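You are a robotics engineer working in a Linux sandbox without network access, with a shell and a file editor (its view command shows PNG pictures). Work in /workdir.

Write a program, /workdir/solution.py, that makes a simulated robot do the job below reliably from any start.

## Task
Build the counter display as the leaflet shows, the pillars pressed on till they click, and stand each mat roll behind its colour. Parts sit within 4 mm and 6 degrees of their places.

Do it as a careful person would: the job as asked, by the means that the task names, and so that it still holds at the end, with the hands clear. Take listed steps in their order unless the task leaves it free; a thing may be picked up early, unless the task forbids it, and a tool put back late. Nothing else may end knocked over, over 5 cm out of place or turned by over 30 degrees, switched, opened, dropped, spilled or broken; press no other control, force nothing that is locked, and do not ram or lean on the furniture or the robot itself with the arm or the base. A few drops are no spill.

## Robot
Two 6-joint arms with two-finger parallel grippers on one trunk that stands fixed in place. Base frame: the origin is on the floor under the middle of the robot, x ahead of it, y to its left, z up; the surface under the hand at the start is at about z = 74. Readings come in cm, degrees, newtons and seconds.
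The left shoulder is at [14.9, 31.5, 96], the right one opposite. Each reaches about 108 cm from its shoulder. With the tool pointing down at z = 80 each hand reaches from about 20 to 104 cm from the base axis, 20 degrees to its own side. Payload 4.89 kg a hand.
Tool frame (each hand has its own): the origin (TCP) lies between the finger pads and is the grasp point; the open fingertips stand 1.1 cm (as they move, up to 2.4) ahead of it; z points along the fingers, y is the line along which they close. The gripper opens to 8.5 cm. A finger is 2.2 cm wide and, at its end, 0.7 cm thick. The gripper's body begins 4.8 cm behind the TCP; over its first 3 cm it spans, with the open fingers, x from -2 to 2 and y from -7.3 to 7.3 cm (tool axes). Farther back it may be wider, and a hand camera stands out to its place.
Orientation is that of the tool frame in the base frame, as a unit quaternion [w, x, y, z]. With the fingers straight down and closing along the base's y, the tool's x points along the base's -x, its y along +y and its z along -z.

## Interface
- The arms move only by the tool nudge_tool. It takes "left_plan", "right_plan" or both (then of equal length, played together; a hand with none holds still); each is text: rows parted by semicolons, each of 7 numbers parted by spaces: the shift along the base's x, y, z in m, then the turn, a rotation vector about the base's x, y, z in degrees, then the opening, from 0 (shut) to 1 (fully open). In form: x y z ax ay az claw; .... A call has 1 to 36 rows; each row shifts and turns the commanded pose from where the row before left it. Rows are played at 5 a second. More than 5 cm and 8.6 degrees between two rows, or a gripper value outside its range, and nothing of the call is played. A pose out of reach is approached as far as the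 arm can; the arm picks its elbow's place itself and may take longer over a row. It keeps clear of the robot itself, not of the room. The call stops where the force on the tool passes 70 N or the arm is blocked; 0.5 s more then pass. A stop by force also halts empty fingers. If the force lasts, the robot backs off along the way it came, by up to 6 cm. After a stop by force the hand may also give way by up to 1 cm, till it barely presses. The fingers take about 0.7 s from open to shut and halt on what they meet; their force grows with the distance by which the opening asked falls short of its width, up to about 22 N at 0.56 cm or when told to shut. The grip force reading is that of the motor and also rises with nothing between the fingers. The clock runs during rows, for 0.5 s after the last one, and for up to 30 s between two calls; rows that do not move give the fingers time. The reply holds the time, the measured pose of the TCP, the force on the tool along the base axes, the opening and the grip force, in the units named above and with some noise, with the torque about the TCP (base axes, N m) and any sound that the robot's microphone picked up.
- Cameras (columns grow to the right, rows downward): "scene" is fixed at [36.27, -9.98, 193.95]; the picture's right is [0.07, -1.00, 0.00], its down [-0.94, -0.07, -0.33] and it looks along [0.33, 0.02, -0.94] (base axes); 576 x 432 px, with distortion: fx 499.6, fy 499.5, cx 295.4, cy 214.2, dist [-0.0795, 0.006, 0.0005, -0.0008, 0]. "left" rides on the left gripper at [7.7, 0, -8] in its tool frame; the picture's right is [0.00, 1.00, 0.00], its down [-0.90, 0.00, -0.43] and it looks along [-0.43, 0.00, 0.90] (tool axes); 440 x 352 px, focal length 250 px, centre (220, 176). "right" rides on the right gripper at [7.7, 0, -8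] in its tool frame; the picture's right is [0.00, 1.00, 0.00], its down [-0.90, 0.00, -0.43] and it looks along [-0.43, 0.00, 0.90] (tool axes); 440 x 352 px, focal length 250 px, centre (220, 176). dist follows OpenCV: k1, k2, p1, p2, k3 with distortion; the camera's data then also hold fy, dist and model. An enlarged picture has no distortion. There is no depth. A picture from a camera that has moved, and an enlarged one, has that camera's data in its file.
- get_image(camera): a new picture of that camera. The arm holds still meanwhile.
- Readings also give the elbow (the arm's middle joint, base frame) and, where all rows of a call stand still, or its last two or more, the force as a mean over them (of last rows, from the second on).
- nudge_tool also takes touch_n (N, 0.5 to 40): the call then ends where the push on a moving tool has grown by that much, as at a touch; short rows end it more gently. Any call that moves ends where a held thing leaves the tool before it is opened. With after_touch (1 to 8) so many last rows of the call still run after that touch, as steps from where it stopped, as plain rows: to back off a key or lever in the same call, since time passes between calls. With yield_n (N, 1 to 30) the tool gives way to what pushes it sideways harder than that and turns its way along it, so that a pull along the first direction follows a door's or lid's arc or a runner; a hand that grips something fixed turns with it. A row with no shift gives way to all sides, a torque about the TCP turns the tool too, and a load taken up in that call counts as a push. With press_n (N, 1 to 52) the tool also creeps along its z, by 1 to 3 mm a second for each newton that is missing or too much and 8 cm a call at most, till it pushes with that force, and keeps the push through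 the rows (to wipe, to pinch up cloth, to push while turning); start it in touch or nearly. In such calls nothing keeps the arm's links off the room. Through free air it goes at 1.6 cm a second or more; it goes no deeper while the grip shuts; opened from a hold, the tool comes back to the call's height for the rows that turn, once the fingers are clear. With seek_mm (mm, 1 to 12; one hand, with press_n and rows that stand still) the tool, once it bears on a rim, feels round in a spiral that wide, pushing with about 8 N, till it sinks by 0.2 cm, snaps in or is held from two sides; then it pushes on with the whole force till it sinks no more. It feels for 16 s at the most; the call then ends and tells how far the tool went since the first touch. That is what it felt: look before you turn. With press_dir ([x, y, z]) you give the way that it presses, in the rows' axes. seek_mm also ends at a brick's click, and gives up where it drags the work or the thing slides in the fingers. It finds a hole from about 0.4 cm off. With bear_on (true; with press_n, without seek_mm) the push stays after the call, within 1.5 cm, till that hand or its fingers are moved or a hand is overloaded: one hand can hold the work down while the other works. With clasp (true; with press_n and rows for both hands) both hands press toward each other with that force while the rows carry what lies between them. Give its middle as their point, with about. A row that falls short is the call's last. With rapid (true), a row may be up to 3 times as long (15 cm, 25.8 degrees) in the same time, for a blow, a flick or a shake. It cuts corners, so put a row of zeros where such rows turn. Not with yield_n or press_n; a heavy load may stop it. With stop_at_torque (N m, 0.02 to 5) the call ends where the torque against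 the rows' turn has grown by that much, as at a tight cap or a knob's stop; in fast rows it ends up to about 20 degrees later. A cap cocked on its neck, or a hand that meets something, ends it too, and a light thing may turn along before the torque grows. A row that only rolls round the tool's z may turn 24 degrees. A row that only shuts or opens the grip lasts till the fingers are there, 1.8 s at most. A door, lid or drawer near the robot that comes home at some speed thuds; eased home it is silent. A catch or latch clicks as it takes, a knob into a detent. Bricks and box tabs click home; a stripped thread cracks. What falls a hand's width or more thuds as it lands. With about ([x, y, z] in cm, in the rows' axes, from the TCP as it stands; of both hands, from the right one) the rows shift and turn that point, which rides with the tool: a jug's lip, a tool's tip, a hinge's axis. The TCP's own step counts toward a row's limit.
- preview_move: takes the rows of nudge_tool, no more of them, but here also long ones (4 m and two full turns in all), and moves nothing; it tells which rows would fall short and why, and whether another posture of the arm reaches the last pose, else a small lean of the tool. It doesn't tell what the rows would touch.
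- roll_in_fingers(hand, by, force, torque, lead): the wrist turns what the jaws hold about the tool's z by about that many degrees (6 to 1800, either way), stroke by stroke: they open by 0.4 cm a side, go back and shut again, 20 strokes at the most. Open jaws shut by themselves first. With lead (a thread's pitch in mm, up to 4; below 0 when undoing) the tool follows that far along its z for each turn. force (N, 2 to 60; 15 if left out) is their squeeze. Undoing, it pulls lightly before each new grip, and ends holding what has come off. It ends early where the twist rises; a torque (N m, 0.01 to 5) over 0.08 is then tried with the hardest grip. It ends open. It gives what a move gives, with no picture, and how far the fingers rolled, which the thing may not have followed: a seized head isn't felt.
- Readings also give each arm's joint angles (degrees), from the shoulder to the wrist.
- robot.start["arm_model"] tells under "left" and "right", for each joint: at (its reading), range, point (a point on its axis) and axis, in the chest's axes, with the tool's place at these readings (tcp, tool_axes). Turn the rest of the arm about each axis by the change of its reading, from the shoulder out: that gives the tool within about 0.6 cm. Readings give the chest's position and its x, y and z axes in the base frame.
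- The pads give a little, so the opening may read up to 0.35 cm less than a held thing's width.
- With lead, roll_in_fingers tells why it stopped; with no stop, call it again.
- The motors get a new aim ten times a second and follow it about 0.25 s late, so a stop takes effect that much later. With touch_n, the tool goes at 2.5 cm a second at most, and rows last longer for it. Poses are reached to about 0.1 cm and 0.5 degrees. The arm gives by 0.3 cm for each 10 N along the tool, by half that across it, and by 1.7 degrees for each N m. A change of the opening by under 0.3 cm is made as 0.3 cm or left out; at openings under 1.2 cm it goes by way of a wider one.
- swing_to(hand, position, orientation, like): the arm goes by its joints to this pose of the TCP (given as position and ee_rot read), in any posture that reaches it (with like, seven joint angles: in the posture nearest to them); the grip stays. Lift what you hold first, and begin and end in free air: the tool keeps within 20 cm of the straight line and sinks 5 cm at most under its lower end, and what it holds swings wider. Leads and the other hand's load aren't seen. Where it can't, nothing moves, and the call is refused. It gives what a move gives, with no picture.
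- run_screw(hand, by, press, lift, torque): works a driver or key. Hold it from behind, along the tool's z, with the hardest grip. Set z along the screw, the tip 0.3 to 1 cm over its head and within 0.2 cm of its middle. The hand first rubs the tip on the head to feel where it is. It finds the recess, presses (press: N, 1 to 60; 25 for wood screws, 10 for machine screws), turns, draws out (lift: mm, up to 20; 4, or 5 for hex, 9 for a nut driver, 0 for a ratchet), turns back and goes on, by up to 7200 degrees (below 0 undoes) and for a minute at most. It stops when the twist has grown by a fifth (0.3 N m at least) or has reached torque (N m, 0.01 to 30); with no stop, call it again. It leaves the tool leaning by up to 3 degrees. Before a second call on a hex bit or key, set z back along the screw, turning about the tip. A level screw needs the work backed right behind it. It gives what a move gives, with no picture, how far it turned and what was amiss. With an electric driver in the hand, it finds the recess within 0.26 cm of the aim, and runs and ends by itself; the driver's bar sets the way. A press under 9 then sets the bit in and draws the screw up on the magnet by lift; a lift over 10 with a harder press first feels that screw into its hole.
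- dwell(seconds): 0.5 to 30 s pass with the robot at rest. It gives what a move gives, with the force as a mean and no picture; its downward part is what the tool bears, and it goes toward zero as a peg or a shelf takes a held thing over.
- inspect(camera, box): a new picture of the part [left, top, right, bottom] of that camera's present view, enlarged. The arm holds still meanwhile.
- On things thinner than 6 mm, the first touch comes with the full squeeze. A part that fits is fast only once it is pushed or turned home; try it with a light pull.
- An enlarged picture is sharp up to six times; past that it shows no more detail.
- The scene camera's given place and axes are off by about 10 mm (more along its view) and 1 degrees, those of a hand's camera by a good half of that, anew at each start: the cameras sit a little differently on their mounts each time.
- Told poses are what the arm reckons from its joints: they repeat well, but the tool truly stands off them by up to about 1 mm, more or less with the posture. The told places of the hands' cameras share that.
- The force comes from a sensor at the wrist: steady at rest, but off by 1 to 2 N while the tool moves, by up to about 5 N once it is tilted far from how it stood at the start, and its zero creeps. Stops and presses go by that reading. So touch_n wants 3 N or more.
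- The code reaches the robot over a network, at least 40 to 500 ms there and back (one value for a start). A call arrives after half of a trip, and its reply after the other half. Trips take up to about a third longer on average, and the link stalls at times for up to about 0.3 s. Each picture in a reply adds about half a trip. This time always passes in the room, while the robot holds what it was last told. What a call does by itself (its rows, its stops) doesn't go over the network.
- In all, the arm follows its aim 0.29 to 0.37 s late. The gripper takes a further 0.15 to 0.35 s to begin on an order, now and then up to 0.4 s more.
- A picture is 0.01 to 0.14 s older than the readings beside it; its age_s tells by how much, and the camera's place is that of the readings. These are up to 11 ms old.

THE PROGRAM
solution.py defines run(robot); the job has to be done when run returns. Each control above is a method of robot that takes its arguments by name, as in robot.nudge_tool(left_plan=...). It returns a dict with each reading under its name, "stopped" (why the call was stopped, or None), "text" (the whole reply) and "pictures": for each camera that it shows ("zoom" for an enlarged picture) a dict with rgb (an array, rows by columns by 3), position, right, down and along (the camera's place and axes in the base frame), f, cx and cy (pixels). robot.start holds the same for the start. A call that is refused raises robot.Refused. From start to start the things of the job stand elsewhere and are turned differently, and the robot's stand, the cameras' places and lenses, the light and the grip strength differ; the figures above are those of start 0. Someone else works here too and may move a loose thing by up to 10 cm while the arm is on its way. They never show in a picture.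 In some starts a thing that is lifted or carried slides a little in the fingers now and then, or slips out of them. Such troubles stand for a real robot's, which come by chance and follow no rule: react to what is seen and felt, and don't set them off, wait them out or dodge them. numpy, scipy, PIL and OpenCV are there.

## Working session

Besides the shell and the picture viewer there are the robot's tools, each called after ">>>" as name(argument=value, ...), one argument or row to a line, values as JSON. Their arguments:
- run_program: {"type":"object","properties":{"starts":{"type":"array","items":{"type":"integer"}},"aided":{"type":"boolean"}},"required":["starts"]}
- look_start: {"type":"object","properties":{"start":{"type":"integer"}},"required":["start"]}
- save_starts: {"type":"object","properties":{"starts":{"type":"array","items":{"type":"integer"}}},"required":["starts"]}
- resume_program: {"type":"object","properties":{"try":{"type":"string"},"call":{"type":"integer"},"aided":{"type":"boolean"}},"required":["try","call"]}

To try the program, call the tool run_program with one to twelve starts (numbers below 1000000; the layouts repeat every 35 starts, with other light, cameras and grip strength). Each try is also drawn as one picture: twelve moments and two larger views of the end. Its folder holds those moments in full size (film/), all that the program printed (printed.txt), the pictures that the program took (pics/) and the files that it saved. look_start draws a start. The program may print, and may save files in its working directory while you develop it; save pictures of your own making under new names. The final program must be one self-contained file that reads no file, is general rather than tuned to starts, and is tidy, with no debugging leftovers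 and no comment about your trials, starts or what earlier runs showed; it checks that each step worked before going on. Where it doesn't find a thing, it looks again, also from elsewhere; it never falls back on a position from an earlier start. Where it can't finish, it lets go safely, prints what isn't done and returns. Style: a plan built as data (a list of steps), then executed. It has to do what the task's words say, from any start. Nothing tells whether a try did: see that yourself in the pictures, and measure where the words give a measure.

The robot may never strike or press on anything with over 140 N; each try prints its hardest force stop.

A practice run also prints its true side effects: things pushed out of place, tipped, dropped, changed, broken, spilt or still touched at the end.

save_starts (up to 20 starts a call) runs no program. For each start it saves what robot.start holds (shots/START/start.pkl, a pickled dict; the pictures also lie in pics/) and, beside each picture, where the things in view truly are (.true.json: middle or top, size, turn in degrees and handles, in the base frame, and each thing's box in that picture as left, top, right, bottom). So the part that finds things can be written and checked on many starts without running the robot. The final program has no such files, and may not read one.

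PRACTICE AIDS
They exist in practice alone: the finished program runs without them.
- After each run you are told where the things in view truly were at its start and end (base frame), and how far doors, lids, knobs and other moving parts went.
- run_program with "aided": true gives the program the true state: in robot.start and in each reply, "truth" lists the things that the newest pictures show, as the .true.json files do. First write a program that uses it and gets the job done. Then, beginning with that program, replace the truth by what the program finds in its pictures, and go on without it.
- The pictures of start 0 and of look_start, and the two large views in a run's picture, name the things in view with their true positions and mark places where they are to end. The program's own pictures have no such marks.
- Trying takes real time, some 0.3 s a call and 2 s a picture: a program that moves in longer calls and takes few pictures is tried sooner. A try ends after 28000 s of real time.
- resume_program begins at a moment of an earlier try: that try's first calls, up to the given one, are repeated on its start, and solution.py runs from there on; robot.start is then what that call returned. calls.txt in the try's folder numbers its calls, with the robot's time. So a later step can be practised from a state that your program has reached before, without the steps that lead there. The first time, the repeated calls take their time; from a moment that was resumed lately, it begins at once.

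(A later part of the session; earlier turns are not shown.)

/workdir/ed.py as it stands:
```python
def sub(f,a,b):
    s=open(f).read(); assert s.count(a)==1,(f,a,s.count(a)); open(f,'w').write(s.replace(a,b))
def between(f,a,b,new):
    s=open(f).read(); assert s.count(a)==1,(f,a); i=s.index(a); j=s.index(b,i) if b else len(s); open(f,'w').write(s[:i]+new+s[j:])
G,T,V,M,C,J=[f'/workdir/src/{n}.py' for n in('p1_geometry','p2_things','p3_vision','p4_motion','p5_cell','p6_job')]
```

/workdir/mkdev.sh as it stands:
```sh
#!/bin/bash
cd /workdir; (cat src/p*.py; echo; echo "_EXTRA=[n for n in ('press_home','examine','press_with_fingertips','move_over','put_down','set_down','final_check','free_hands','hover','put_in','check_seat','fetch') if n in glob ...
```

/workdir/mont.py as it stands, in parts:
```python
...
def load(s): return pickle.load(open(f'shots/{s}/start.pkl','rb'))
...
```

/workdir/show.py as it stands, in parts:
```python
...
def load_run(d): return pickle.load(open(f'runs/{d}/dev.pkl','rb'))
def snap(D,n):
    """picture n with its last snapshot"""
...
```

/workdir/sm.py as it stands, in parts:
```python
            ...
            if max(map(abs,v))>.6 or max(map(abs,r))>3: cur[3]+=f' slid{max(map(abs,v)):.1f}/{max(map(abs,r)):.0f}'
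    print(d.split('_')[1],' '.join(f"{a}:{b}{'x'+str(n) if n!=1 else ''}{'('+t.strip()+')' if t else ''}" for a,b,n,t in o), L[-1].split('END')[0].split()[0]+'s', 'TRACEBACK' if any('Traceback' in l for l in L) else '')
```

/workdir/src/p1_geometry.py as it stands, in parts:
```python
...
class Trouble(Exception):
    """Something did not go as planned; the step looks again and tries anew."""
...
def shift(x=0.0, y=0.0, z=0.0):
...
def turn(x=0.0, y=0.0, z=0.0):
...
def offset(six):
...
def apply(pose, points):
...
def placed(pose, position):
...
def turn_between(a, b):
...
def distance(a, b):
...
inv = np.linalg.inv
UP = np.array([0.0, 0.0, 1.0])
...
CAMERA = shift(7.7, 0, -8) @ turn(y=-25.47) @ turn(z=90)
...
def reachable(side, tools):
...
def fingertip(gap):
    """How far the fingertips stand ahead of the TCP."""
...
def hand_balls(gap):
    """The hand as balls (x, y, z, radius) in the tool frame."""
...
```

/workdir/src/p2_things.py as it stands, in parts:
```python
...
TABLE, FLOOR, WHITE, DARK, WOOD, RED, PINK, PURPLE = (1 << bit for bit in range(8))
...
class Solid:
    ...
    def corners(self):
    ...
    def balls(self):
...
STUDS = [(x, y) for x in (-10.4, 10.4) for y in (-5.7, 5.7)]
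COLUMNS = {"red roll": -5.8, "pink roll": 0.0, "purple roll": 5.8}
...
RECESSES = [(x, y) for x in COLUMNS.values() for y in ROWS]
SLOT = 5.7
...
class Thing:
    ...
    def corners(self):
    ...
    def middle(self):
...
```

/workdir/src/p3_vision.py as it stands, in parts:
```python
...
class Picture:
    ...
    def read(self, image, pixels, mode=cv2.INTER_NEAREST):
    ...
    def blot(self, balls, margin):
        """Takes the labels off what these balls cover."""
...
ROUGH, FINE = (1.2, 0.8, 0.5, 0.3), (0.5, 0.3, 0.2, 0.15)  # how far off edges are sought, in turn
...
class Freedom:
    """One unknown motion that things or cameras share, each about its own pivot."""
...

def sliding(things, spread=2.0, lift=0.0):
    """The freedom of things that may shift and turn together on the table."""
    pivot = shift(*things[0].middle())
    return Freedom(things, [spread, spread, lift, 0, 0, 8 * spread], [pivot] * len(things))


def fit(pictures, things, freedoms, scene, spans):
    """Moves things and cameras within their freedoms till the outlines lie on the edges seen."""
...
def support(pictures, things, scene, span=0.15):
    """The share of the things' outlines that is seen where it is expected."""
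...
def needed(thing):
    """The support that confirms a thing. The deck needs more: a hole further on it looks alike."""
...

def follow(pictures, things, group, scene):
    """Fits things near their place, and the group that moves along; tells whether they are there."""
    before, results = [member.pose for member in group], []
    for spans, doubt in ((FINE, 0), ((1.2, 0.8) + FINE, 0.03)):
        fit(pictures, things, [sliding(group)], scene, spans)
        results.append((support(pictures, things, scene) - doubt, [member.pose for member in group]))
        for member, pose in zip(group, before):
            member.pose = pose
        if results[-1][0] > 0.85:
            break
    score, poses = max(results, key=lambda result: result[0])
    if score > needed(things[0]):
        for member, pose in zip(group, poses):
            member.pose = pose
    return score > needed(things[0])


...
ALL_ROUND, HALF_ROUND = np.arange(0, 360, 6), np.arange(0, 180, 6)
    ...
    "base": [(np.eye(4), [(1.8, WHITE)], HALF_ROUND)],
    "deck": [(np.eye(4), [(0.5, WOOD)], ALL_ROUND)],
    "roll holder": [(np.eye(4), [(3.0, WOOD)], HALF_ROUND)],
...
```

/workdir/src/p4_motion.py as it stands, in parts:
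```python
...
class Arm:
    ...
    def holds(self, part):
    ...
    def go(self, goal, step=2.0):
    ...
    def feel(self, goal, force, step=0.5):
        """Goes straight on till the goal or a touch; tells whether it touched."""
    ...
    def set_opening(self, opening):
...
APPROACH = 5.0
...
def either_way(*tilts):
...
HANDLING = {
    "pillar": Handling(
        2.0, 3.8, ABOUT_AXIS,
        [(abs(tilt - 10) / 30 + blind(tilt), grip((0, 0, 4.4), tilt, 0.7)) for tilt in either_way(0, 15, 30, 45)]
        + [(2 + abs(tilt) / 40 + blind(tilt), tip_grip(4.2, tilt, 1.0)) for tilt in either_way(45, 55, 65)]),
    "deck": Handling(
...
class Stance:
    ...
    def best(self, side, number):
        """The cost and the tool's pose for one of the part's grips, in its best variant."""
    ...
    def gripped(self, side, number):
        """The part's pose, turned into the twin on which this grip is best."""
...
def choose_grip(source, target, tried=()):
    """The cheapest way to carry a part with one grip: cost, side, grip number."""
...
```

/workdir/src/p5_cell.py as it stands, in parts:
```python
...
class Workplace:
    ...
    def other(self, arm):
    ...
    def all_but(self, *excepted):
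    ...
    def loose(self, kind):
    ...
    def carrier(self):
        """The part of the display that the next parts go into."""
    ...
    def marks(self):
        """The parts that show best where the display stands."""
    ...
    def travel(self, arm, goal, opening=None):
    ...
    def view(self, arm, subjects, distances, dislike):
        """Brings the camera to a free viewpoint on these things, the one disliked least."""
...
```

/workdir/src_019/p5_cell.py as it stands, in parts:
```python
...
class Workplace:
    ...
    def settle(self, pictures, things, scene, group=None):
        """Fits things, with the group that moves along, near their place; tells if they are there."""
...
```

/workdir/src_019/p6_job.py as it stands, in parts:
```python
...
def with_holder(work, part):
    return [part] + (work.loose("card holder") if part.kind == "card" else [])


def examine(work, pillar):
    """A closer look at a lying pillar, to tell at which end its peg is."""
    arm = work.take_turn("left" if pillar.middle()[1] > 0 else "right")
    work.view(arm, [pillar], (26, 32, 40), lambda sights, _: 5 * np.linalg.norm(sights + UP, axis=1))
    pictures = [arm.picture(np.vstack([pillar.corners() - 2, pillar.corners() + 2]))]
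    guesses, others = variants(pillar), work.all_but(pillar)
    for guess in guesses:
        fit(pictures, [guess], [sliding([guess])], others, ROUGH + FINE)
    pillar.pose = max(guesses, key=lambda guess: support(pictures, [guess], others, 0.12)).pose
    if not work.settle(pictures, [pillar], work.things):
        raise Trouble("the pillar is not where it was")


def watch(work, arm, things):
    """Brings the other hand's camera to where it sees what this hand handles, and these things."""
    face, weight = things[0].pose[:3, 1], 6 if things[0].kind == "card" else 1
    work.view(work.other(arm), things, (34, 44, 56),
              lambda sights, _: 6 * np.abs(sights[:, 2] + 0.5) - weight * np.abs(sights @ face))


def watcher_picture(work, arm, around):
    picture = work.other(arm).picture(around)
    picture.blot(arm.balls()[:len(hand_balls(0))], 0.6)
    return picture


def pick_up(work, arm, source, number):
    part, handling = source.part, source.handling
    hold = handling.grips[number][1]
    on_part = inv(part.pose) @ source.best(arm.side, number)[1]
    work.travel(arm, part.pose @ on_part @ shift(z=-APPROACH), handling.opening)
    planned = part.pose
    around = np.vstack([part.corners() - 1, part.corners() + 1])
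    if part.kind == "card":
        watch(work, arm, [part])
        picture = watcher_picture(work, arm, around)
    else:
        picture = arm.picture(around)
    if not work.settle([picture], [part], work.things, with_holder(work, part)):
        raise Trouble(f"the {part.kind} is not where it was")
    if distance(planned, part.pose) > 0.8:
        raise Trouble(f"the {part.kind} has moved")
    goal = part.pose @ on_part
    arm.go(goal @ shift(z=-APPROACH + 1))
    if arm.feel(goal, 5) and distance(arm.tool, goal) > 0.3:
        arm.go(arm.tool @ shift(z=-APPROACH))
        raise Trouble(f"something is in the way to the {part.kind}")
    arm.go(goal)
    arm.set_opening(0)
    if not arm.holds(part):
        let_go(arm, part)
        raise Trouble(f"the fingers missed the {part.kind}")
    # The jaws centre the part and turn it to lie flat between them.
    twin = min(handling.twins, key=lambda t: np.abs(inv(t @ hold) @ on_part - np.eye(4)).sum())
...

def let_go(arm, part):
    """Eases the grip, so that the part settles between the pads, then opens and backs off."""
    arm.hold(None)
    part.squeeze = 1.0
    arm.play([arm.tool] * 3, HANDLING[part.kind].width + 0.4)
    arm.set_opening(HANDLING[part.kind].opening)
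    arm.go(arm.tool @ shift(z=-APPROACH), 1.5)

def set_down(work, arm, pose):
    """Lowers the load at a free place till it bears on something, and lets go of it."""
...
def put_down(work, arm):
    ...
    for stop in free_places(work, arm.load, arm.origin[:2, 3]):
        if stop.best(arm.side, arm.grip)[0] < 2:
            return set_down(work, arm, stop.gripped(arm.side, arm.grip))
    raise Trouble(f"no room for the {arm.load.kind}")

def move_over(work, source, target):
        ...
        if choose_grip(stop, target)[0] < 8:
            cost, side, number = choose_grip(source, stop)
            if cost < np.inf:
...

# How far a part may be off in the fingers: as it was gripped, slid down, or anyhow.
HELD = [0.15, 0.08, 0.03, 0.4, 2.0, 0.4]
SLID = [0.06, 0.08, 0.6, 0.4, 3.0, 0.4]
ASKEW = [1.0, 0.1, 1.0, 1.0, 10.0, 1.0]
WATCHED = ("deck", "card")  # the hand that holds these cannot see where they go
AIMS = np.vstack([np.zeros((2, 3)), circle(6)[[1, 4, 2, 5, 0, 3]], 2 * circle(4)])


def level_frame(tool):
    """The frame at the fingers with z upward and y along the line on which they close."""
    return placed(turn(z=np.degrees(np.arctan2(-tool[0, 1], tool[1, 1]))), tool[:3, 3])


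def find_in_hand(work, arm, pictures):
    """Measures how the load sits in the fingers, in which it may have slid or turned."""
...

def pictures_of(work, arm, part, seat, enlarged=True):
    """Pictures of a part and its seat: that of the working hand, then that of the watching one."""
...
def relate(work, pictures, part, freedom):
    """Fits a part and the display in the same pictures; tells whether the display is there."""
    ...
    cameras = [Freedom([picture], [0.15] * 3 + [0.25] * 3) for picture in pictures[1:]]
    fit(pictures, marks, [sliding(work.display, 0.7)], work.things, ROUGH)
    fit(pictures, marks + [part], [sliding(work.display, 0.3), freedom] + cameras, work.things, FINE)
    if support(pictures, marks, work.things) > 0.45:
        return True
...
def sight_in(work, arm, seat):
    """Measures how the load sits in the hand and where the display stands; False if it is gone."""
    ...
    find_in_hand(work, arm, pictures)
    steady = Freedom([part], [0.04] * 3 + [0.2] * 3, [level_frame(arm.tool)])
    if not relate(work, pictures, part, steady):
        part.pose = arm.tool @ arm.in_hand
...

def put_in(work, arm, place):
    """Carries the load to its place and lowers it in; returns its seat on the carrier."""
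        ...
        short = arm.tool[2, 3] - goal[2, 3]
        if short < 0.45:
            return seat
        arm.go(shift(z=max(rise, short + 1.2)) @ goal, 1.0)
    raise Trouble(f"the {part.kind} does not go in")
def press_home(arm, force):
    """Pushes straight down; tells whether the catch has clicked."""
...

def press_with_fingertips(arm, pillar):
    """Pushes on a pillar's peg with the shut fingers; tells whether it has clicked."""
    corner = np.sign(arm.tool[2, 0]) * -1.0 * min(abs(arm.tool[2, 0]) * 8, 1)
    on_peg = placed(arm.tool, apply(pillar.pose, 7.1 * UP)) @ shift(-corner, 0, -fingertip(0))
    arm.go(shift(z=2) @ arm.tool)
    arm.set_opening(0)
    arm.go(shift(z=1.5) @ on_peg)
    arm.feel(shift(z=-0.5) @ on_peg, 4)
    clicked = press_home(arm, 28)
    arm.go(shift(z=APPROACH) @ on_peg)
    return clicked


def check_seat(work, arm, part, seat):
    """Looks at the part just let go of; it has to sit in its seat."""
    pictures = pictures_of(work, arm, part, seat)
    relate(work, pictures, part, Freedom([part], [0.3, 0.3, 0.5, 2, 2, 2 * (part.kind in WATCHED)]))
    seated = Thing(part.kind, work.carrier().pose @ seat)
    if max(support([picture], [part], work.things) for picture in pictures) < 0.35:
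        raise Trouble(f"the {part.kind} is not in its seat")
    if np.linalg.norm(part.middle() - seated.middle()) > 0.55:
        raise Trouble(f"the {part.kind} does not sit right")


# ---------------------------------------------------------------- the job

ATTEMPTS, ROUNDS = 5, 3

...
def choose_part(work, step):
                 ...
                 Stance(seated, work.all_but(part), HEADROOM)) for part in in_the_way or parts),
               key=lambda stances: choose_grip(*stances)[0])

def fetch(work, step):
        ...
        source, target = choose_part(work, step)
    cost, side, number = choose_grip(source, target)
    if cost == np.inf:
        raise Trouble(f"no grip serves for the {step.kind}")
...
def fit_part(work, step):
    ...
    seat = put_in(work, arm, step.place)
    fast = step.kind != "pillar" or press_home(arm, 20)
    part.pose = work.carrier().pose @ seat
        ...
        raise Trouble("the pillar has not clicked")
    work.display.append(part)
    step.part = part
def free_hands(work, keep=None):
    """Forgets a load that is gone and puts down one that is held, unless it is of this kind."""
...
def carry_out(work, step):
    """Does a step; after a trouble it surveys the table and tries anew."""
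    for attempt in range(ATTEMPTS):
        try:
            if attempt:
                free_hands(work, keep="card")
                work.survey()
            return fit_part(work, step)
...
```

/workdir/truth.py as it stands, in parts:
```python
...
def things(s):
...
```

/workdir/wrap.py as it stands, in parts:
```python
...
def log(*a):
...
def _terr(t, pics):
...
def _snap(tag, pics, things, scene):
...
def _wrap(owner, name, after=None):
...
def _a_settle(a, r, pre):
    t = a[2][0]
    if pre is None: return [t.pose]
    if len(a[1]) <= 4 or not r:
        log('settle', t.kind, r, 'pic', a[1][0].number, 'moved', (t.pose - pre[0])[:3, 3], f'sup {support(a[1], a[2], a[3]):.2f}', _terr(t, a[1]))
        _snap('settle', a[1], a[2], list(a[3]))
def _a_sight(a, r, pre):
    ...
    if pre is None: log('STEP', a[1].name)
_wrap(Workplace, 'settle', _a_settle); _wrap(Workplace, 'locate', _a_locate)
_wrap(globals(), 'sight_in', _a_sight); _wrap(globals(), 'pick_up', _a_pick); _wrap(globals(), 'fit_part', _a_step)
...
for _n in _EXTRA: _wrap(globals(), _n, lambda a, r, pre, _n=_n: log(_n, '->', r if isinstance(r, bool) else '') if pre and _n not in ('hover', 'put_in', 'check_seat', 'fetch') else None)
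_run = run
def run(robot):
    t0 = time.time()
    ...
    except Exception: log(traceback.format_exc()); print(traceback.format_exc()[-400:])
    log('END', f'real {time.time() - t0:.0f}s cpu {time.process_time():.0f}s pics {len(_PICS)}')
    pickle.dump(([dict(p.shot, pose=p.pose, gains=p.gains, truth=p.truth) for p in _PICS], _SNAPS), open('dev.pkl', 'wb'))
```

```bash
cd /workdir && python3 - <<'EOF'
from ed import *
sub(V,'def follow(pictures, things, group, scene):','def follow(pictures, things, group, scene, spread=2.0):')
sub(V,'fit(pictures, things, [sliding(group)], scene, spans)','fit(pictures, things, [sliding(group, spread)], scene, spans)')
sub(V,'''def sliding(things, spread=2.0, lift=0.0):''','''def sliding(things, spread=2.0):''')
sub(V,'[spread, spread, lift, 0, 0, 8 * spread]','[spread, spread, 0, 0, 0, 8 * spread]')
sub(V,'''    "deck": [(np.eye(4), [(0.5, WOOD)], ALL_ROUND)],''','''    "deck": [(shift(z=height), [(height + 0.5, WOOD)], ALL_ROUND) for height in (0, 8)],''')
sub(J,'if not work.settle(pictures, [pillar], work.things):','if not follow(pictures, [pillar], [pillar], work.things):')
between(J,'def watch(work, arm, things):','def let_go','''def watch(work, arm, things):
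    """Brings the other hand's camera to where it sees what this hand handles, and these things."""
    face, weight = things[0].pose[:3, 1], 9 if things[0].kind == "card" else 1
    work.view(work.other(arm), things, (34, 44, 56),
              lambda sights, _: 6 * np.abs(sights[:, 2] + 0.5) - weight * np.abs(sights @ face))


def watcher_picture(work, arm, around):
    picture = work.other(arm).picture(around)
    picture.blot(arm.balls()[:len(hand_balls(0))], 0.6)
    return picture


def between_pads(tool, pose, hold):
    """The jaws centre a part and turn it to lie flat between them; along them it stays as it is."""
    slack = inv(tool) @ pose @ hold
    pitch = turn_between(np.eye(4), slack)[1]
    return tool @ offset([slack[0, 3], 0, slack[2, 3], 0, pitch, 0]) @ inv(hold)


def pick_up(work, arm, source, number):
    part, handling = source.part, source.handling
    hold, group = handling.grips[number][1], with_holder(work, part)
    on_part = inv(part.pose) @ source.best(arm.side, number)[1]
    work.tried.append((arm.side, number))
    work.travel(arm, part.pose @ on_part @ shift(z=-APPROACH), handling.opening)
    around = np.vstack([part.corners() - 1, part.corners() + 1])
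    if part.kind == "card":
        watch(work, arm, [part])
    picture = watcher_picture(work, arm, around) if part.kind == "card" else arm.picture(around)
    if not follow([picture], [part], group, work.things):
        raise Trouble(f"the {part.kind} is not where it was")
    goal = part.pose @ on_part
    arm.go(goal @ shift(z=-APPROACH))
    if arm.feel(goal, 5) and distance(arm.tool, goal) > 0.3:
        arm.go(arm.tool @ shift(z=-APPROACH))
        raise Trouble(f"something is in the way to the {part.kind}")
    arm.go(goal)
    arm.set_opening(0)
    if not arm.holds(part):
        let_go(arm, part)
        raise Trouble(f"the fingers missed the {part.kind}")
    twin = min(handling.twins, key=lambda t: np.abs(inv(t @ hold) @ on_part - np.eye(4)).sum())
    part.pose = part.pose @ twin
    motion = between_pads(arm.tool, part.pose, hold) @ inv(part.pose)
    for thing in group:
        thing.pose = motion @ thing.pose
    part.squeeze = arm.gap / handling.width if part.kind in COLUMNS else 1.0
    arm.hold(part)
    arm.grip, arm.origin = number, part.pose
    arm.go(shift(z=source.rise + 0.5) @ arm.tool, 1.2)


''')
sub(J,'''    return [part] + (work.loose("card holder") if part.kind == "card" else [])''','''    holders = [holder for holder in work.loose("card holder") if distance(holder.pose, part.pose) < 3]
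    return [part] + (holders if part.kind == "card" else [])''')
sub(J,'''        if stop.best(arm.side, arm.grip)[0] < 2:
            return set_down(work, arm, stop.gripped(arm.side, arm.grip))
''','''        pose = stop.gripped(arm.side, arm.grip)
        tools = [shift(z=height) @ pose @ inv(arm.in_hand) for height in (0, stop.lift)]
        if stop.best(arm.side, arm.grip)[0] < 2 and reachable(arm.side, tools).all():
            return set_down(work, arm, pose)
''')
between(J,'# How far a part may be off in the fingers','WATCHED =','''# How far a part may be off in the fingers: as it was gripped, slid down, or anyhow.
HELD = np.array([0.15, 0.08, 0.03, 0.4, 2.0, 0.4])
SLID = np.array([0.06, 0.08, 0.6, 0.4, 3.0, 0.4])
ASKEW = np.array([1.0, 0.1, 1.0, 1.0, 10.0, 1.0])
STEADY = np.array([0.08, 0.04, 0.04, 0.2, 0.4, 0.2])
ACROSS = np.array([0, 1, 0, 1, 0, 1])  # which of these go across the pads
# Where else a part may have got to in the fingers, how far off that may be, and how doubtful it is.
SLIPS = [(shift(z=-1), SLID, 0.04), (shift(z=-2), SLID, 0.08), (shift(z=-0.5), ASKEW, 0.15)]
WIDE_SLIPS = [(turn(y=pitch), ASKEW, 0.06) for pitch in either_way(5, 11)]
WIDE_SLIPS += [(shift(x), ASKEW, 0.12) for x in either_way(2, 4, 6)]
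''')
between(J,'def find_in_hand','def pictures_of','''def play_in_hand(arm, part, play):
    return Freedom([part], play * HANDLING[part.kind].give ** ACROSS, [level_frame(arm.tool)])


def find_in_hand(work, arm, pictures):
    """Measures how the load sits in the fingers, in which it may have slid or turned."""
    part, others, frame = arm.load, work.all_but(arm.load), level_frame(arm.tool)
    start = between_pads(arm.tool, part.pose, HANDLING[part.kind].grips[arm.grip][1])

    def fitted(slip, play, doubt):
        guess = replace(part, pose=frame @ slip @ inv(frame) @ start)
        fit(pictures, [guess], [play_in_hand(arm, guess, play)], others, ROUGH + FINE)
        return max(support([p], [guess], others, 0.12) for p in pictures) - doubt, guess

    def apart(a, b):
        return np.abs(a.corners() - b.corners()).max() > 0.7

    score, guess = fitted(np.eye(4), SLID, 0)
    if abs(guess.middle()[2] - part.middle()[2]) < 0.7:
        score, guess = fitted(np.eye(4), HELD, 0)
    if score < 0.75:
        rivals = [fitted(*slip) for slip in SLIPS + WIDE_SLIPS * (part.kind in WATCHED)]
        score, guess = max([(score, guess)] + [rival for rival in rivals if apart(rival[1], guess)],
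                           key=lambda pair: pair[0])
    if score > 0.3:
        part.pose = guess.pose
        arm.hold(part)


''')
sub(J,'''    fit(pictures, marks, [sliding(work.display, 0.7)], work.things, ROUGH)
''','''    follow(pictures, marks, work.display, work.things, 0.7)
''')
sub(J,'''    if support(pictures, marks, work.things) > 0.45:''','''    if support(pictures, marks, work.things) > needed(marks[0]):''')
sub(J,'''    steady = Freedom([part], [0.04] * 3 + [0.2] * 3, [level_frame(arm.tool)])
    if not relate(work, pictures, part, steady):''','''    if not relate(work, pictures, part, play_in_hand(arm, part, STEADY)):''')
sub(J,'''def put_in(work, arm, place):''','''def sits(work, part, seat):
    error = part.corners() - replace(part, pose=work.carrier().pose @ seat).corners()
    return np.abs(error[:, 2]).max() < 0.55 and np.linalg.norm(error[:, :2].mean(0)) < 0.75


def put_in(work, arm, place):''')
sub(J,'''        if short < 0.45:
            return seat
''','''        # A wide part that is caught at one end turns in the fingers, so the height alone is no proof.
        if short < 0.45 and (part.kind not in WATCHED or sight_in(work, arm, seat) and sits(work, part, seat)):
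            return seat
''')
between(J,'def press_with_fingertips','# ---------------------------------------------------------------- the job','''def press_with_fingertips(arm, pillar):
    """Pushes on a pillar's peg with the shut fingers, harder than its catch can withstand."""
    corner = np.sign(arm.tool[2, 0]) * -1.0 * min(abs(arm.tool[2, 0]) * 8, 1)
    on_peg = placed(arm.tool, apply(pillar.pose, 7.1 * UP)) @ shift(-corner, 0, -fingertip(0))
    start = arm.tool
    arm.go(shift(z=2) @ start)
    arm.set_opening(0)
    arm.go(shift(z=1.5) @ on_peg)
    arm.feel(shift(z=-0.5) @ on_peg, 4)
    press_home(arm, 28)
    arm.go(shift(z=2) @ start)
    arm.set_opening(HANDLING["pillar"].opening)


def check_seat(work, arm, part, seat):
    """Looks at the part just let go of; it has to sit in its seat."""
    pictures = pictures_of(work, arm, part, seat)
    if not relate(work, pictures, part, Freedom([part], [0.3, 0.3, 0.5, 2, 2, 2 * (part.kind in WATCHED)])):
        raise Trouble("the display is not where it was")
    if max(support([picture], [part], work.things) for picture in pictures) < 0.35:
        raise Trouble(f"the {part.kind} is not in its seat")
    if not sits(work, part, seat):
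        raise Trouble(f"the {part.kind} does not sit right")
    part.pose = work.carrier().pose @ seat


''')
sub(J,'''               key=lambda stances: choose_grip(*stances)[0])''','''               key=lambda stances: choose_grip(*stances, work.tried)[0])''')
sub(J,'''    cost, side, number = choose_grip(source, target)
    if cost == np.inf:''','''    cost, side, number = choose_grip(source, target, work.tried)
    if cost == np.inf:''')
sub(J,'''            cost, side, number = choose_grip(source, stop)''','''            cost, side, number = choose_grip(source, stop, work.tried)''')
between(J,'''    fast = step.kind != "pillar"''','''    work.display.append(part)''','''    clicked = step.kind == "pillar" and press_home(arm, 20)
    part.pose = work.carrier().pose @ seat
    let_go(arm, part)
    if not clicked:
        check_seat(work, arm, part, seat)
    if not clicked and step.kind == "pillar":
        press_with_fingertips(arm, part)
        check_seat(work, arm, part, seat)
''')
sub(J,'''    for attempt in range(ATTEMPTS):
        try:
            if attempt:
                free_hands(work, keep="card")
''','''    work.tried = []
    for work.setbacks in range(ATTEMPTS):
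        try:
            if work.setbacks:
                free_hands(work, keep="card" if work.setbacks != 3 else None)
''')
s=open('wrap.py').read()
s=s.replace('''    t = a[2][0]
    if pre is None: return [t.pose]
    if len(a[1]) <= 4 or not r:
        log('settle', t.kind, r, 'pic', a[1][0].number, 'moved', (t.pose - pre[0])[:3, 3], f'sup {support(a[1], a[2], a[3]):.2f}', _terr(t, a[1]))
        _snap('settle', a[1], a[2], list(a[3]))''','''    t = a[1][0]
    if pre is None: return [t.pose]
    if len(a) < 5 and (len(a[0]) <= 4 or not r):
        log('settle', t.kind, r, 'pic', a[0][0].number, 'moved', (t.pose - pre[0])[:3, 3], f'sup {support(a[0], a[1], a[3]):.2f}', _terr(t, a[0]))
        _snap('settle', a[0], a[1], list(a[3]))''')
s=s.replace("_wrap(Workplace, 'settle', _a_settle)","_wrap(globals(), 'follow', _a_settle)")
s=s.replace('''    log('END',''','''    try: _final()
    except Exception: log(traceback.format_exc())
    log('END',''')
s=s.replace('''_run = run
''','''def _final():
    tr = {}
    for p in _PICS[-6:]:
        for x in p.truth or []: tr[x['name'], tuple(np.round(x['centre'], 0))] = x
    base = next((x for x in tr.values() if x['name'] == 'display base'), None)
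    if base is None: return
    B = inv(shift(*base['centre'][:2], 74) @ turn(z=base['yaw'])); out = []; ok = 0
    want = {'pillar': [(x, y, 5.55) for x, y in STUDS], 'hole deck': [(0, 0, 9.3)], 'header card': [(0, s * SLOT, 16.1) for s in (1, -1)], 'mat roll': [(x, s * y, 8.7) for x, y in RECESSES for s in (1, -1)]}
    for x in tr.values():
        if x['name'] in want:
            e = min((apply(B, x['centre']) - w for w in want[x['name']]), key=np.linalg.norm)
            out.append(f"{x['name'].split()[-1][:4]} {np.linalg.norm(e):.2f}/{x['tilt']}")
    log('FINAL', ' '.join(sorted(out)))
_run = run
''')
open('wrap.py','w').write(s)
s=open('sm.py').read()
s=s.replace("'TRACEBACK' if","next((' | '+' '.join(f'{k}{max(re.findall(k+r\" (\\S+)\",l),default=None)}x{l.count(k)}' for k in('pill','deck','roll','card')) for l in L if 'FINAL' in l),''),'TRACEBACK' if")
open('sm.py','w').write(s)
EOF
./mkdev.sh; cat sm.py | tail -2; python3 - <<'EOF'
import pickle
D=pickle.load(open('/workdir/runs/019_start2/dev.pkl','rb'))
for x in D[0][-1]['truth'][:3]+D[0][-3]['truth']: print(x)
EOF
```

```text
            if max(map(abs,v))>.6 or max(map(abs,r))>3: cur[3]+=f' slid{max(map(abs,v)):.1f}/{max(map(abs,r)):.0f}'
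    print(d.split('_')[1],' '.join(f"{a}:{b}{'x'+str(n) if n!=1 else ''}{'('+t.strip()+')' if t else ''}" for a,b,n,t in o), L[-1].split('END')[0].split()[0]+'s', next((' | '+' '.join(f'{k}{max(re.findall(k+r" (\S+)",l),default=None)}x{l.count(k)}' for k in('pill','deck','roll','card')) for l in L if 'FINAL' in l),''),'TRACEBACK' if any('Traceback' in l for l in L) else '')
{'name': 'display base', 'centre': [79.9, -3.5, 75.5], 'size': [24.0, 15.0, 3.0], 'yaw': 178.0, 'tilt': 0, 'foot_top_z': [74.0, 77.0]}
{'name': 'mat roll', 'centre': [85.8, 0.7, 82.7], 'size': [3.2, 3.2, 15.0], 'yaw': 34.0, 'tilt': 0, 'foot_top_z': [75.2, 90.2]}
{'name': 'mat roll', 'centre': [85.6, -5.3, 82.7], 'size': [3.2, 3.2, 15.0], 'yaw': 27.0, 'tilt': 0, 'foot_top_z': [75.2, 90.2]}
{'name': 'display base', 'centre': [79.9, -3.5, 75.5], 'size': [24.0, 15.0, 3.0], 'yaw': 178.0, 'tilt': 0, 'foot_top_z': [74.0, 77.0]}
{'name': 'mat roll', 'centre': [85.8, 0.7, 82.7], 'size': [3.2, 3.2, 15.0], 'yaw': 34.0, 'tilt': 0, 'foot_top_z': [75.2, 90.2]}
{'name': 'mat roll', 'centre': [85.6, -5.3, 82.7], 'size': [3.2, 3.2, 15.0], 'yaw': 27.0, 'tilt': 0, 'foot_top_z': [75.2, 90.2]}
{'name': 'header card', 'centre': [79.7, -9.1, 90.1], 'size': [17.0, 0.4, 15.0], 'yaw': -2.0, 'tilt': 0, 'foot_top_z': [82.6, 97.6]}
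{'name': 'mat roll', 'centre': [80.0, 0.7, 82.7], 'size': [3.2, 3.2, 15.0], 'yaw': -94.0, 'tilt': 0, 'foot_top_z': [75.2, 90.2]}
{'name': 'mat roll', 'centre': [79.9, -5.0, 82.7], 'size': [3.2, 3.2, 15.0], 'yaw': 170.0, 'tilt': 0, 'foot_top_z': [75.2, 90.2]}
{'name': 'hole deck', 'centre': [79.9, -3.4, 83.3], 'size': [24.0, 15.0, 2.6], 'yaw': 178.0, 'tilt': 0, 'foot_top_z': [82.0, 84.6]}
{'name': 'mat roll', 'centre': [74.0, -4.7, 82.7], 'size': [3.2, 3.2, 15.0], 'yaw': -85.0, 'tilt': 0, 'foot_top_z': [75.2, 90.2]}
{'name': 'mat roll', 'centre': [74.4, 1.1, 82.7], 'size': [3.2, 3.2, 15.0], 'yaw': -43.0, 'tilt': 0, 'foot_top_z': [75.2, 90.2]}
{'name': 'pillar', 'centre': [69.3, -8.7, 79.6], 'size': [2.0, 2.0, 7.1], 'yaw': -167.0, 'tilt': 0, 'foot_top_z': [76.0, 83.1]}
{'name': 'pillar', 'centre': [90.1, -9.6, 79.6], 'size': [2.0, 2.0, 7.1], 'yaw': -105.0, 'tilt': 0, 'foot_top_z': [76.0, 83.1]}
{'name': 'pillar', 'centre': [69.8, 2.6, 79.6], 'size': [2.0, 2.0, 7.1], 'yaw': -65.0, 'tilt': 0, 'foot_top_z': [76.0, 83.1]}
{'name': 'pillar', 'centre': [90.6, 1.8, 79.6], 'size': [2.0, 2.0, 7.1], 'yaw': -52.0, 'tilt': 0, 'foot_top_z': [76.0, 83.1]}
{'name': 'roll holder', 'centre': [83.7, 26.0, 75.6], 'size': [19.0, 12.8, 3.2], 'yaw': -80.0, 'tilt': 0, 'foot_top_z': [74.0, 77.2]}
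```

```bash
cd /workdir && cat > t26.py <<'EOF'
from show import *
import dev, types
dev.between_pads=lambda tool,pose,hold: pose
res={}
for d in sys.argv[1:]:
    D=load_run(d); shots,snaps=D; last=None
    for tag,pics,idx,scene in snaps:
        if tag!='sight' or scene[idx[0]][0] in('deck','card'): continue
        if idx[0]==last: continue
        last=idx[0]
        n=pics[0][0]; pic,T,S=snap(D,n); part=T[0]
        c=apply(part.pose,[0,0,3.55 if part.kind=='pillar' else 7.5])
        q=min(shots[n]['truth'],key=lambda x:np.linalg.norm(c-x['centre']))
        if q['tilt']>1: continue
        true=part.pose.copy(); ax=true[:3,2]*np.sign(true[2,2]); true=turn(*np.degrees(np.cross(ax,UP)))@true
        true[:3,3]=0; true[:3,3]=q['centre']-apply(true,[0,0,3.55 if part.kind=='pillar' else 7.5])
        o=[]
        for slide in (0,.8,1.5):
            part.pose=shift(z=slide)@true
            arm=types.SimpleNamespace(load=part,tool=pic.pose@inv(CAMERA),grip=0,hold=lambda p:None)
            work=types.SimpleNamespace(all_but=lambda p:[t for t in S if t is not p])
            dev.find_in_hand(work,arm,[pic])
            e=part.corners()-replace(part,pose=true).corners(); low=e[np.argsort(part.corners()[:,2])[:32]].mean(0)
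            o.append((np.linalg.norm(low[:2]),low[2]))
        res.setdefault(part.kind[:4],[]).append(np.ravel(o))
for k,v in res.items(): print(k); print(np.array(v))
EOF
python3 t26.py 019_start1 019_start2 019_start3
```

```text
pill
[[ 0.07 -0.02  0.05 -0.08  0.06 -0.07]
 [ 0.06  0.    0.06  0.    0.06  0.01]
 [ 0.04  0.03  0.05  0.06  0.05  0.06]
 [ 0.08 -0.01  0.08 -0.01  0.08 -0.01]
 [ 0.17  0.03  0.16  0.08  0.16  0.09]
 [ 0.17 -0.03  0.17 -0.05  0.16 -0.05]
 [ 0.18 -0.05  0.18 -0.11  0.22  0.04]
 [ 0.2  -0.09  0.26 -0.12  0.27 -0.12]
 [ 0.15  0.01  0.08 -0.3   0.07 -0.29]
 [ 0.11 -0.05  0.12 -0.08  0.12 -0.08]
 [ 0.12 -0.03  0.12 -0.03  0.11 -0.02]
 [ 0.13 -0.04  0.08 -0.25  0.07 -0.24]]
purp
[[ 0.07 -0.01  0.08 -0.03  0.08 -0.02]
 [ 0.18  0.    0.17  0.04  0.17  0.05]
 [ 0.17 -0.01  0.17 -0.01  0.17 -0.01]
 [ 0.11 -0.    0.11  0.01  0.11  0.  ]
 [ 0.05 -0.01  0.11 -0.14  0.1  -0.14]
 [ 0.1  -0.01  0.11 -0.04  0.1  -0.04]]
pink
[[ 0.05  0.04  0.05  0.08  0.05  0.08]
 [ 0.15  0.03  0.27  0.78  0.12  0.17]
 [ 0.05  0.02  0.35  0.8   0.04  0.22]
 [ 0.16  0.01  0.27  0.8   0.1   0.18]
 [ 0.07  0.03  0.06  0.05  0.06  0.05]
 [ 0.09 -0.07  0.07 -0.14  0.07 -0.14]]
red 
[[ 0.07  0.    0.35 -0.45  0.02  0.14]
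 [ 0.06  0.01  0.01  0.11  0.01  0.11]
 [ 0.12 -0.01  0.12 -0.02  0.12 -0.  ]
 [ 0.06  0.02  0.31 -0.56  0.07  0.13]
 [ 0.07 -0.01  0.1  -0.21  0.09 -0.18]
 [ 0.08 -0.06  0.09 -0.08  0.09 -0.08]]
```

>>> run_program(
  starts=[1,3,5,9,18,4],
  aided=true,
)

```text
start 1: the program ran to its end; ended at 636 s after 265 calls; force stops 0; side effects: none; picture: runs/024_start1/film.png
truly, at the start (base frame, cm): display base middle [85.3, -6.6, 75.5], turned -83.0 degrees; mat roll middle [86.0, 19.9, 82.1], turned 76.0 degrees; mat roll middle [82.1, 12.7, 82.1], turned 126.0 degrees; header card middle [102.0, 22.4, 83.1], turned -93.0 degrees; mat roll middle [78.8, 23.9, 82.1], turned -74.0 degrees; mat roll middle [87.6, 14.3, 82.1], turned 176.0 degrees; hole deck middle [88.1, -35.9, 75.3], turned 19.0 degrees; mat roll middle [84.4, 25.5, 82.1], turned -24.0 degrees; mat roll middle [80.5, 18.3, 82.1], turned 26.0 degrees; pillar middle [68.6, -20.8, 75.0], turned -139.0 degrees; pillar middle [66.2, -28.1, 77.5], turned -81.0 degrees; pillar middle [70.2, -30.1, 77.5], turned -71.0 degrees; pillar middle [68.9, -40.1, 77.5], turned -72.0 degrees; roll holder middle [83.2, 19.1, 75.6], turned -74.0 degrees
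truly, at the end (base frame, cm): display base middle [85.3, -6.6, 75.5], turned -83.0 degrees; mat roll middle [80.4, -1.4, 82.7], turned 30.0 degrees; mat roll middle [86.2, -0.7, 82.7], turned 104.0 degrees; header card middle [90.7, -5.9, 90.1], turned -83.0 degrees; mat roll middle [86.8, -6.4, 82.7], turned -111.0 degrees; mat roll middle [81.1, -7.1, 82.7], turned -157.0 degrees; hole deck middle [85.3, -6.6, 83.3], turned -83.0 degrees; mat roll middle [81.7, -12.8, 82.7], turned -25.0 degrees; mat roll middle [87.5, -12.3, 82.7], turned -50.0 degrees; pillar middle [80.9, -17.7, 79.6], turned 142.0 degrees; pillar middle [78.3, 3.0, 79.6], turned -68.0 degrees; pillar middle [89.6, 4.4, 79.6], turned -47.0 degrees; pillar middle [92.3, -16.2, 79.6], turned -64.0 degrees
The display is built.

start 3: the program ran to its end; ended at 613 s after 279 calls; force stops 0; side effects: none; picture: runs/024_start3/film.png
truly, at the start (base frame, cm): display base middle [82.8, -5.4, 75.5], turned 42.0 degrees; mat roll middle [75.5, 25.1, 82.1], turned 42.0 degrees; mat roll middle [68.2, 21.3, 82.1], turned 92.0 degrees; header card middle [99.6, 22.1, 83.1], turned -114.0 degrees; mat roll middle [71.7, 32.4, 82.1], turned -108.0 degrees; mat roll middle [73.7, 19.6, 82.1], turned 142.0 degrees; hole deck middle [83.9, -34.5, 75.3], turned -36.0 degrees; mat roll middle [77.2, 30.6, 82.1], turned -58.0 degrees; mat roll middle [70.0, 26.8, 82.1], turned -8.0 degrees; pillar middle [64.0, -10.4, 77.5], turned -86.0 degrees; pillar middle [63.5, -19.8, 77.5], turned -69.0 degrees; pillar middle [66.0, -29.1, 77.5], turned -64.0 degrees; pillar middle [67.0, -35.0, 77.5], turned -80.0 degrees; roll holder middle [72.7, 26.0, 75.6], turned -108.0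 degrees
truly, at the end (base frame, cm): display base middle [82.8, -5.4, 75.5], turned 42.0 degrees; mat roll middle [77.4, -8.0, 82.7], turned 18.0 degrees; mat roll middle [81.2, -12.5, 82.7], turned 46.0 degrees; header card middle [79.1, -1.1, 90.1], turned -139.0 degrees; mat roll middle [85.5, -8.4, 82.7], turned -134.0 degrees; mat roll middle [81.7, -4.2, 82.7], turned 122.0 degrees; hole deck middle [82.8, -5.4, 83.3], turned 41.0 degrees; mat roll middle [86.2, -0.2, 82.7], turned -153.0 degrees; mat roll middle [89.9, -4.7, 82.7], turned -33.0 degrees; pillar middle [86.8, 5.8, 79.6], turned -77.0 degrees; pillar middle [94.4, -2.7, 79.6], turned -31.0 degrees; pillar middle [78.8, -16.6, 79.6], turned -52.0 degrees; pillar middle [71.2, -8.0, 79.6], turned -64.0 degrees
The display is built.

start 5: the program ran to its end; ended at 620 s after 267 calls; force stops 0; side effects: none; picture: runs/024_start5/film.png
truly, at the start (base frame, cm): display base middle [82.7, 4.9, 75.5], turned 132.0 degrees; mat roll middle [81.0, 37.3, 82.1], turned 71.0 degrees; mat roll middle [76.4, 30.6, 82.1], turned 121.0 degrees; header card middle [99.1, 34.1, 83.1], turned -110.0 degrees; mat roll middle [74.3, 42.0, 82.1], turned -79.0 degrees; mat roll middle [82.1, 31.6, 82.1], turned 171.0 degrees; hole deck middle [79.1, -31.3, 75.3], turned -82.0 degrees; mat roll middle [80.0, 43.0, 82.1], turned -29.0 degrees; mat roll middle [75.3, 36.3, 82.1], turned 21.0 degrees; pillar middle [63.4, -3.7, 75.0], turned -150.0 degrees; pillar middle [68.3, -14.4, 77.5], turned -74.0 degrees; pillar middle [64.2, -22.7, 75.0], turned -171.0 degrees; pillar middle [61.9, -16.4, 77.5], turned -110.0 degrees
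truly, at the end (base frame, cm): display base middle [82.7, 4.9, 75.5], turned 132.0 degrees; mat roll middle [85.4, -0.5, 82.7], turned 177.0 degrees; mat roll middle [89.7, 3.4, 82.7], turned 27.0 degrees; header card middle [78.4, 1.1, 90.1], turned 132.0 degrees; mat roll middle [81.5, 3.8, 82.7], turned -46.0 degrees; mat roll middle [85.8, 7.6, 82.7], turned 147.0 degrees; hole deck middle [82.7, 4.9, 83.3], turned 132.0 degrees; mat roll middle [77.6, 8.2, 82.7], turned -68.0 degrees; mat roll middle [81.9, 12.0, 82.7], turned -27.0 degrees; pillar middle [85.4, -6.6, 79.6], turned 161.0 degrees; pillar middle [80.0, 16.5, 79.6], turned -52.0 degrees; pillar middle [71.5, 8.8, 79.6], turned 162.0 degrees; pillar middle [93.9, 1.0, 79.6], turned -90.0 degrees
The display is built.

start 9: the program ran to its end; ended at 639 s after 269 calls; force stops 0; side effects: none; picture: runs/024_start9/film.png
truly, at the start (base frame, cm): display base middle [91.1, 15.3, 75.5], turned -2.0 degrees; mat roll middle [89.9, 42.2, 82.1], turned 71.0 degrees; mat roll middle [85.3, 35.4, 82.1], turned 121.0 degrees; header card middle [103.1, 37.5, 83.1], turned -91.0 degrees; mat roll middle [83.1, 46.8, 82.1], turned -79.0 degrees; mat roll middle [91.0, 36.5, 82.1], turned 171.0 degrees; hole deck middle [93.8, -13.7, 75.3], turned 112.0 degrees; mat roll middle [88.8, 47.9, 82.1], turned -29.0 degrees; mat roll middle [84.2, 41.1, 82.1], turned 21.0 degrees; pillar middle [76.8, -0.3, 75.0], turned -152.0 degrees; pillar middle [77.7, -10.6, 77.5], turned -127.0 degrees; pillar middle [77.2, -14.8, 77.5], turned -77.0 degrees; pillar middle [78.6, -25.3, 77.5], turned -66.0 degrees
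truly, at the end (base frame, cm): display base middle [91.1, 15.3, 75.5], turned -2.0 degrees; mat roll middle [85.3, 17.2, 82.7], turned 15.0 degrees; mat roll middle [85.1, 11.3, 82.7], turned 89.0 degrees; header card middle [91.2, 21.2, 90.1], turned -2.0 degrees; mat roll middle [90.9, 11.1, 82.7], turned -110.0 degrees; mat roll middle [91.1, 16.8, 82.7], turned 65.0 degrees; hole deck middle [91.0, 15.3, 83.3], turned -2.0 degrees; mat roll middle [96.9, 16.6, 82.7], turned -142.0 degrees; mat roll middle [96.6, 10.8, 82.7], turned 51.0 degrees; pillar middle [80.5, 10.0, 79.6], turned 164.0 degrees; pillar middle [101.3, 9.3, 79.6], turned -62.0 degrees; pillar middle [80.9, 21.4, 79.6], turned -52.0 degrees; pillar middle [101.7, 20.7, 79.6], turned -35.0 degrees
The display is built.

start 18: the program ran to its end; ended at 758 s after 349 calls; force stops 0; side effects: none; picture: runs/024_start18/film.png
truly, at the start (base frame, cm): display base middle [87.5, -4.7, 75.5], turned 84.0 degrees; mat roll middle [83.2, 23.2, 82.1], turned 30.0 degrees; mat roll middle [75.3, 21.1, 82.1], turned 80.0 degrees; header card middle [104.0, 26.7, 83.1], turned -84.0 degrees; mat roll middle [81.1, 31.1, 82.1], turned -120.0 degrees; mat roll middle [80.3, 18.2, 82.1], turned 130.0 degrees; hole deck middle [96.2, -39.1, 75.3], turned -108.0 degrees; mat roll middle [86.1, 28.2, 82.1], turned -70.0 degrees; mat roll middle [78.2, 26.1, 82.1], turned -20.0 degrees; pillar middle [82.8, -20.6, 77.5], turned -105.0 degrees; pillar middle [72.5, -23.8, 77.5], turned -97.0 degrees; pillar middle [78.4, -32.8, 77.5], turned -83.0 degrees; pillar middle [73.2, -39.3, 77.5], turned -116.0 degrees
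truly, at the end (base frame, cm): display base middle [87.6, -4.8, 75.5], turned 84.0 degrees; mat roll middle [85.4, -10.2, 82.7], turned -11.0 degrees; mat roll middle [91.1, -10.9, 82.7], turned 85.0 degrees; header card middle [81.7, -4.1, 90.1], turned -96.0 degrees; mat roll middle [85.9, -4.5, 82.7], turned -172.0 degrees; mat roll middle [91.8, -5.2, 82.7], turned 174.0 degrees; hole deck middle [87.6, -4.8, 83.3], turned 84.0 degrees; mat roll middle [86.5, 1.2, 82.7], turned -126.0 degrees; mat roll middle [92.3, 0.6, 82.7], turned -75.0 degrees; pillar middle [80.8, -14.5, 79.6], turned -88.0 degrees; pillar middle [94.3, 5.0, 79.6], turned -93.0 degrees; pillar middle [83.0, 6.2, 79.6], turned -61.0 degrees; pillar middle [92.1, -15.7, 79.6], turned -97.0 degrees
the header card in its slot: the display is not where it was
The display is built.

start 4: the program ran to its end; ended at 478 s after 174 calls; force stops 0; side effects: none; picture: runs/024_start4/film.png
truly, at the start (base frame, cm): display base middle [81.2, -7.6, 75.5], turned 172.0 degrees; mat roll middle [78.9, 14.4, 82.1], turned 51.0 degrees; mat roll middle [72.2, 9.6, 82.1], turned 101.0 degrees; header card middle [96.1, 23.0, 83.1], turned -79.0 degrees; mat roll middle [74.1, 21.0, 82.1], turned -99.0 degrees; mat roll middle [77.9, 8.7, 82.1], turned 151.0 degrees; hole deck middle [83.1, -33.5, 75.3], turned 152.0 degrees; mat roll middle [79.8, 20.1, 82.1], turned -49.0 degrees; mat roll middle [73.2, 15.3, 82.1], turned 1.0 degrees; pillar middle [64.6, -22.0, 75.0], turned 55.0 degrees; pillar middle [66.0, -29.6, 77.5], turned -113.0 degrees; pillar middle [61.8, -29.6, 77.5], turned -99.0 degrees; pillar middle [62.1, -44.0, 77.5], turned -89.0 degrees
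truly, at the end (base frame, cm): display base middle [81.3, -7.6, 75.5], turned 173.0 degrees; mat roll middle [78.8, 14.4, 82.1], turned 51.0 degrees; mat roll middle [86.8, -10.0, 82.7], turned 76.0 degrees; header card middle [96.1, 23.0, 83.1], turned -79.0 degrees; mat roll middle [74.1, 21.1, 82.1], turned -99.0 degrees; mat roll middle [77.9, 8.7, 82.1], turned 151.0 degrees; hole deck middle [81.3, -7.5, 83.3], turned 173.0 degrees; mat roll middle [79.8, 20.1, 82.1], turned -49.0 degrees; mat roll middle [73.2, 15.3, 82.1], turned 1.0 degrees; pillar middle [70.2, -11.9, 79.6], turned -88.0 degrees; pillar middle [92.3, -3.3, 79.6], turned -90.0 degrees; pillar middle [71.7, -0.6, 79.6], turned -27.0 degrees
pillar 4 on its stud: the pillar is not where it was
the front red roll: no free way
the front red roll: no free way
the front red roll: no free way
the front red roll: no free way
the front red roll: no free way
gave up on the front red roll
no free way
Not done: the front red roll, the back pink roll, the front pink roll, the back purple roll, the front purple roll, the header card in its slot
```

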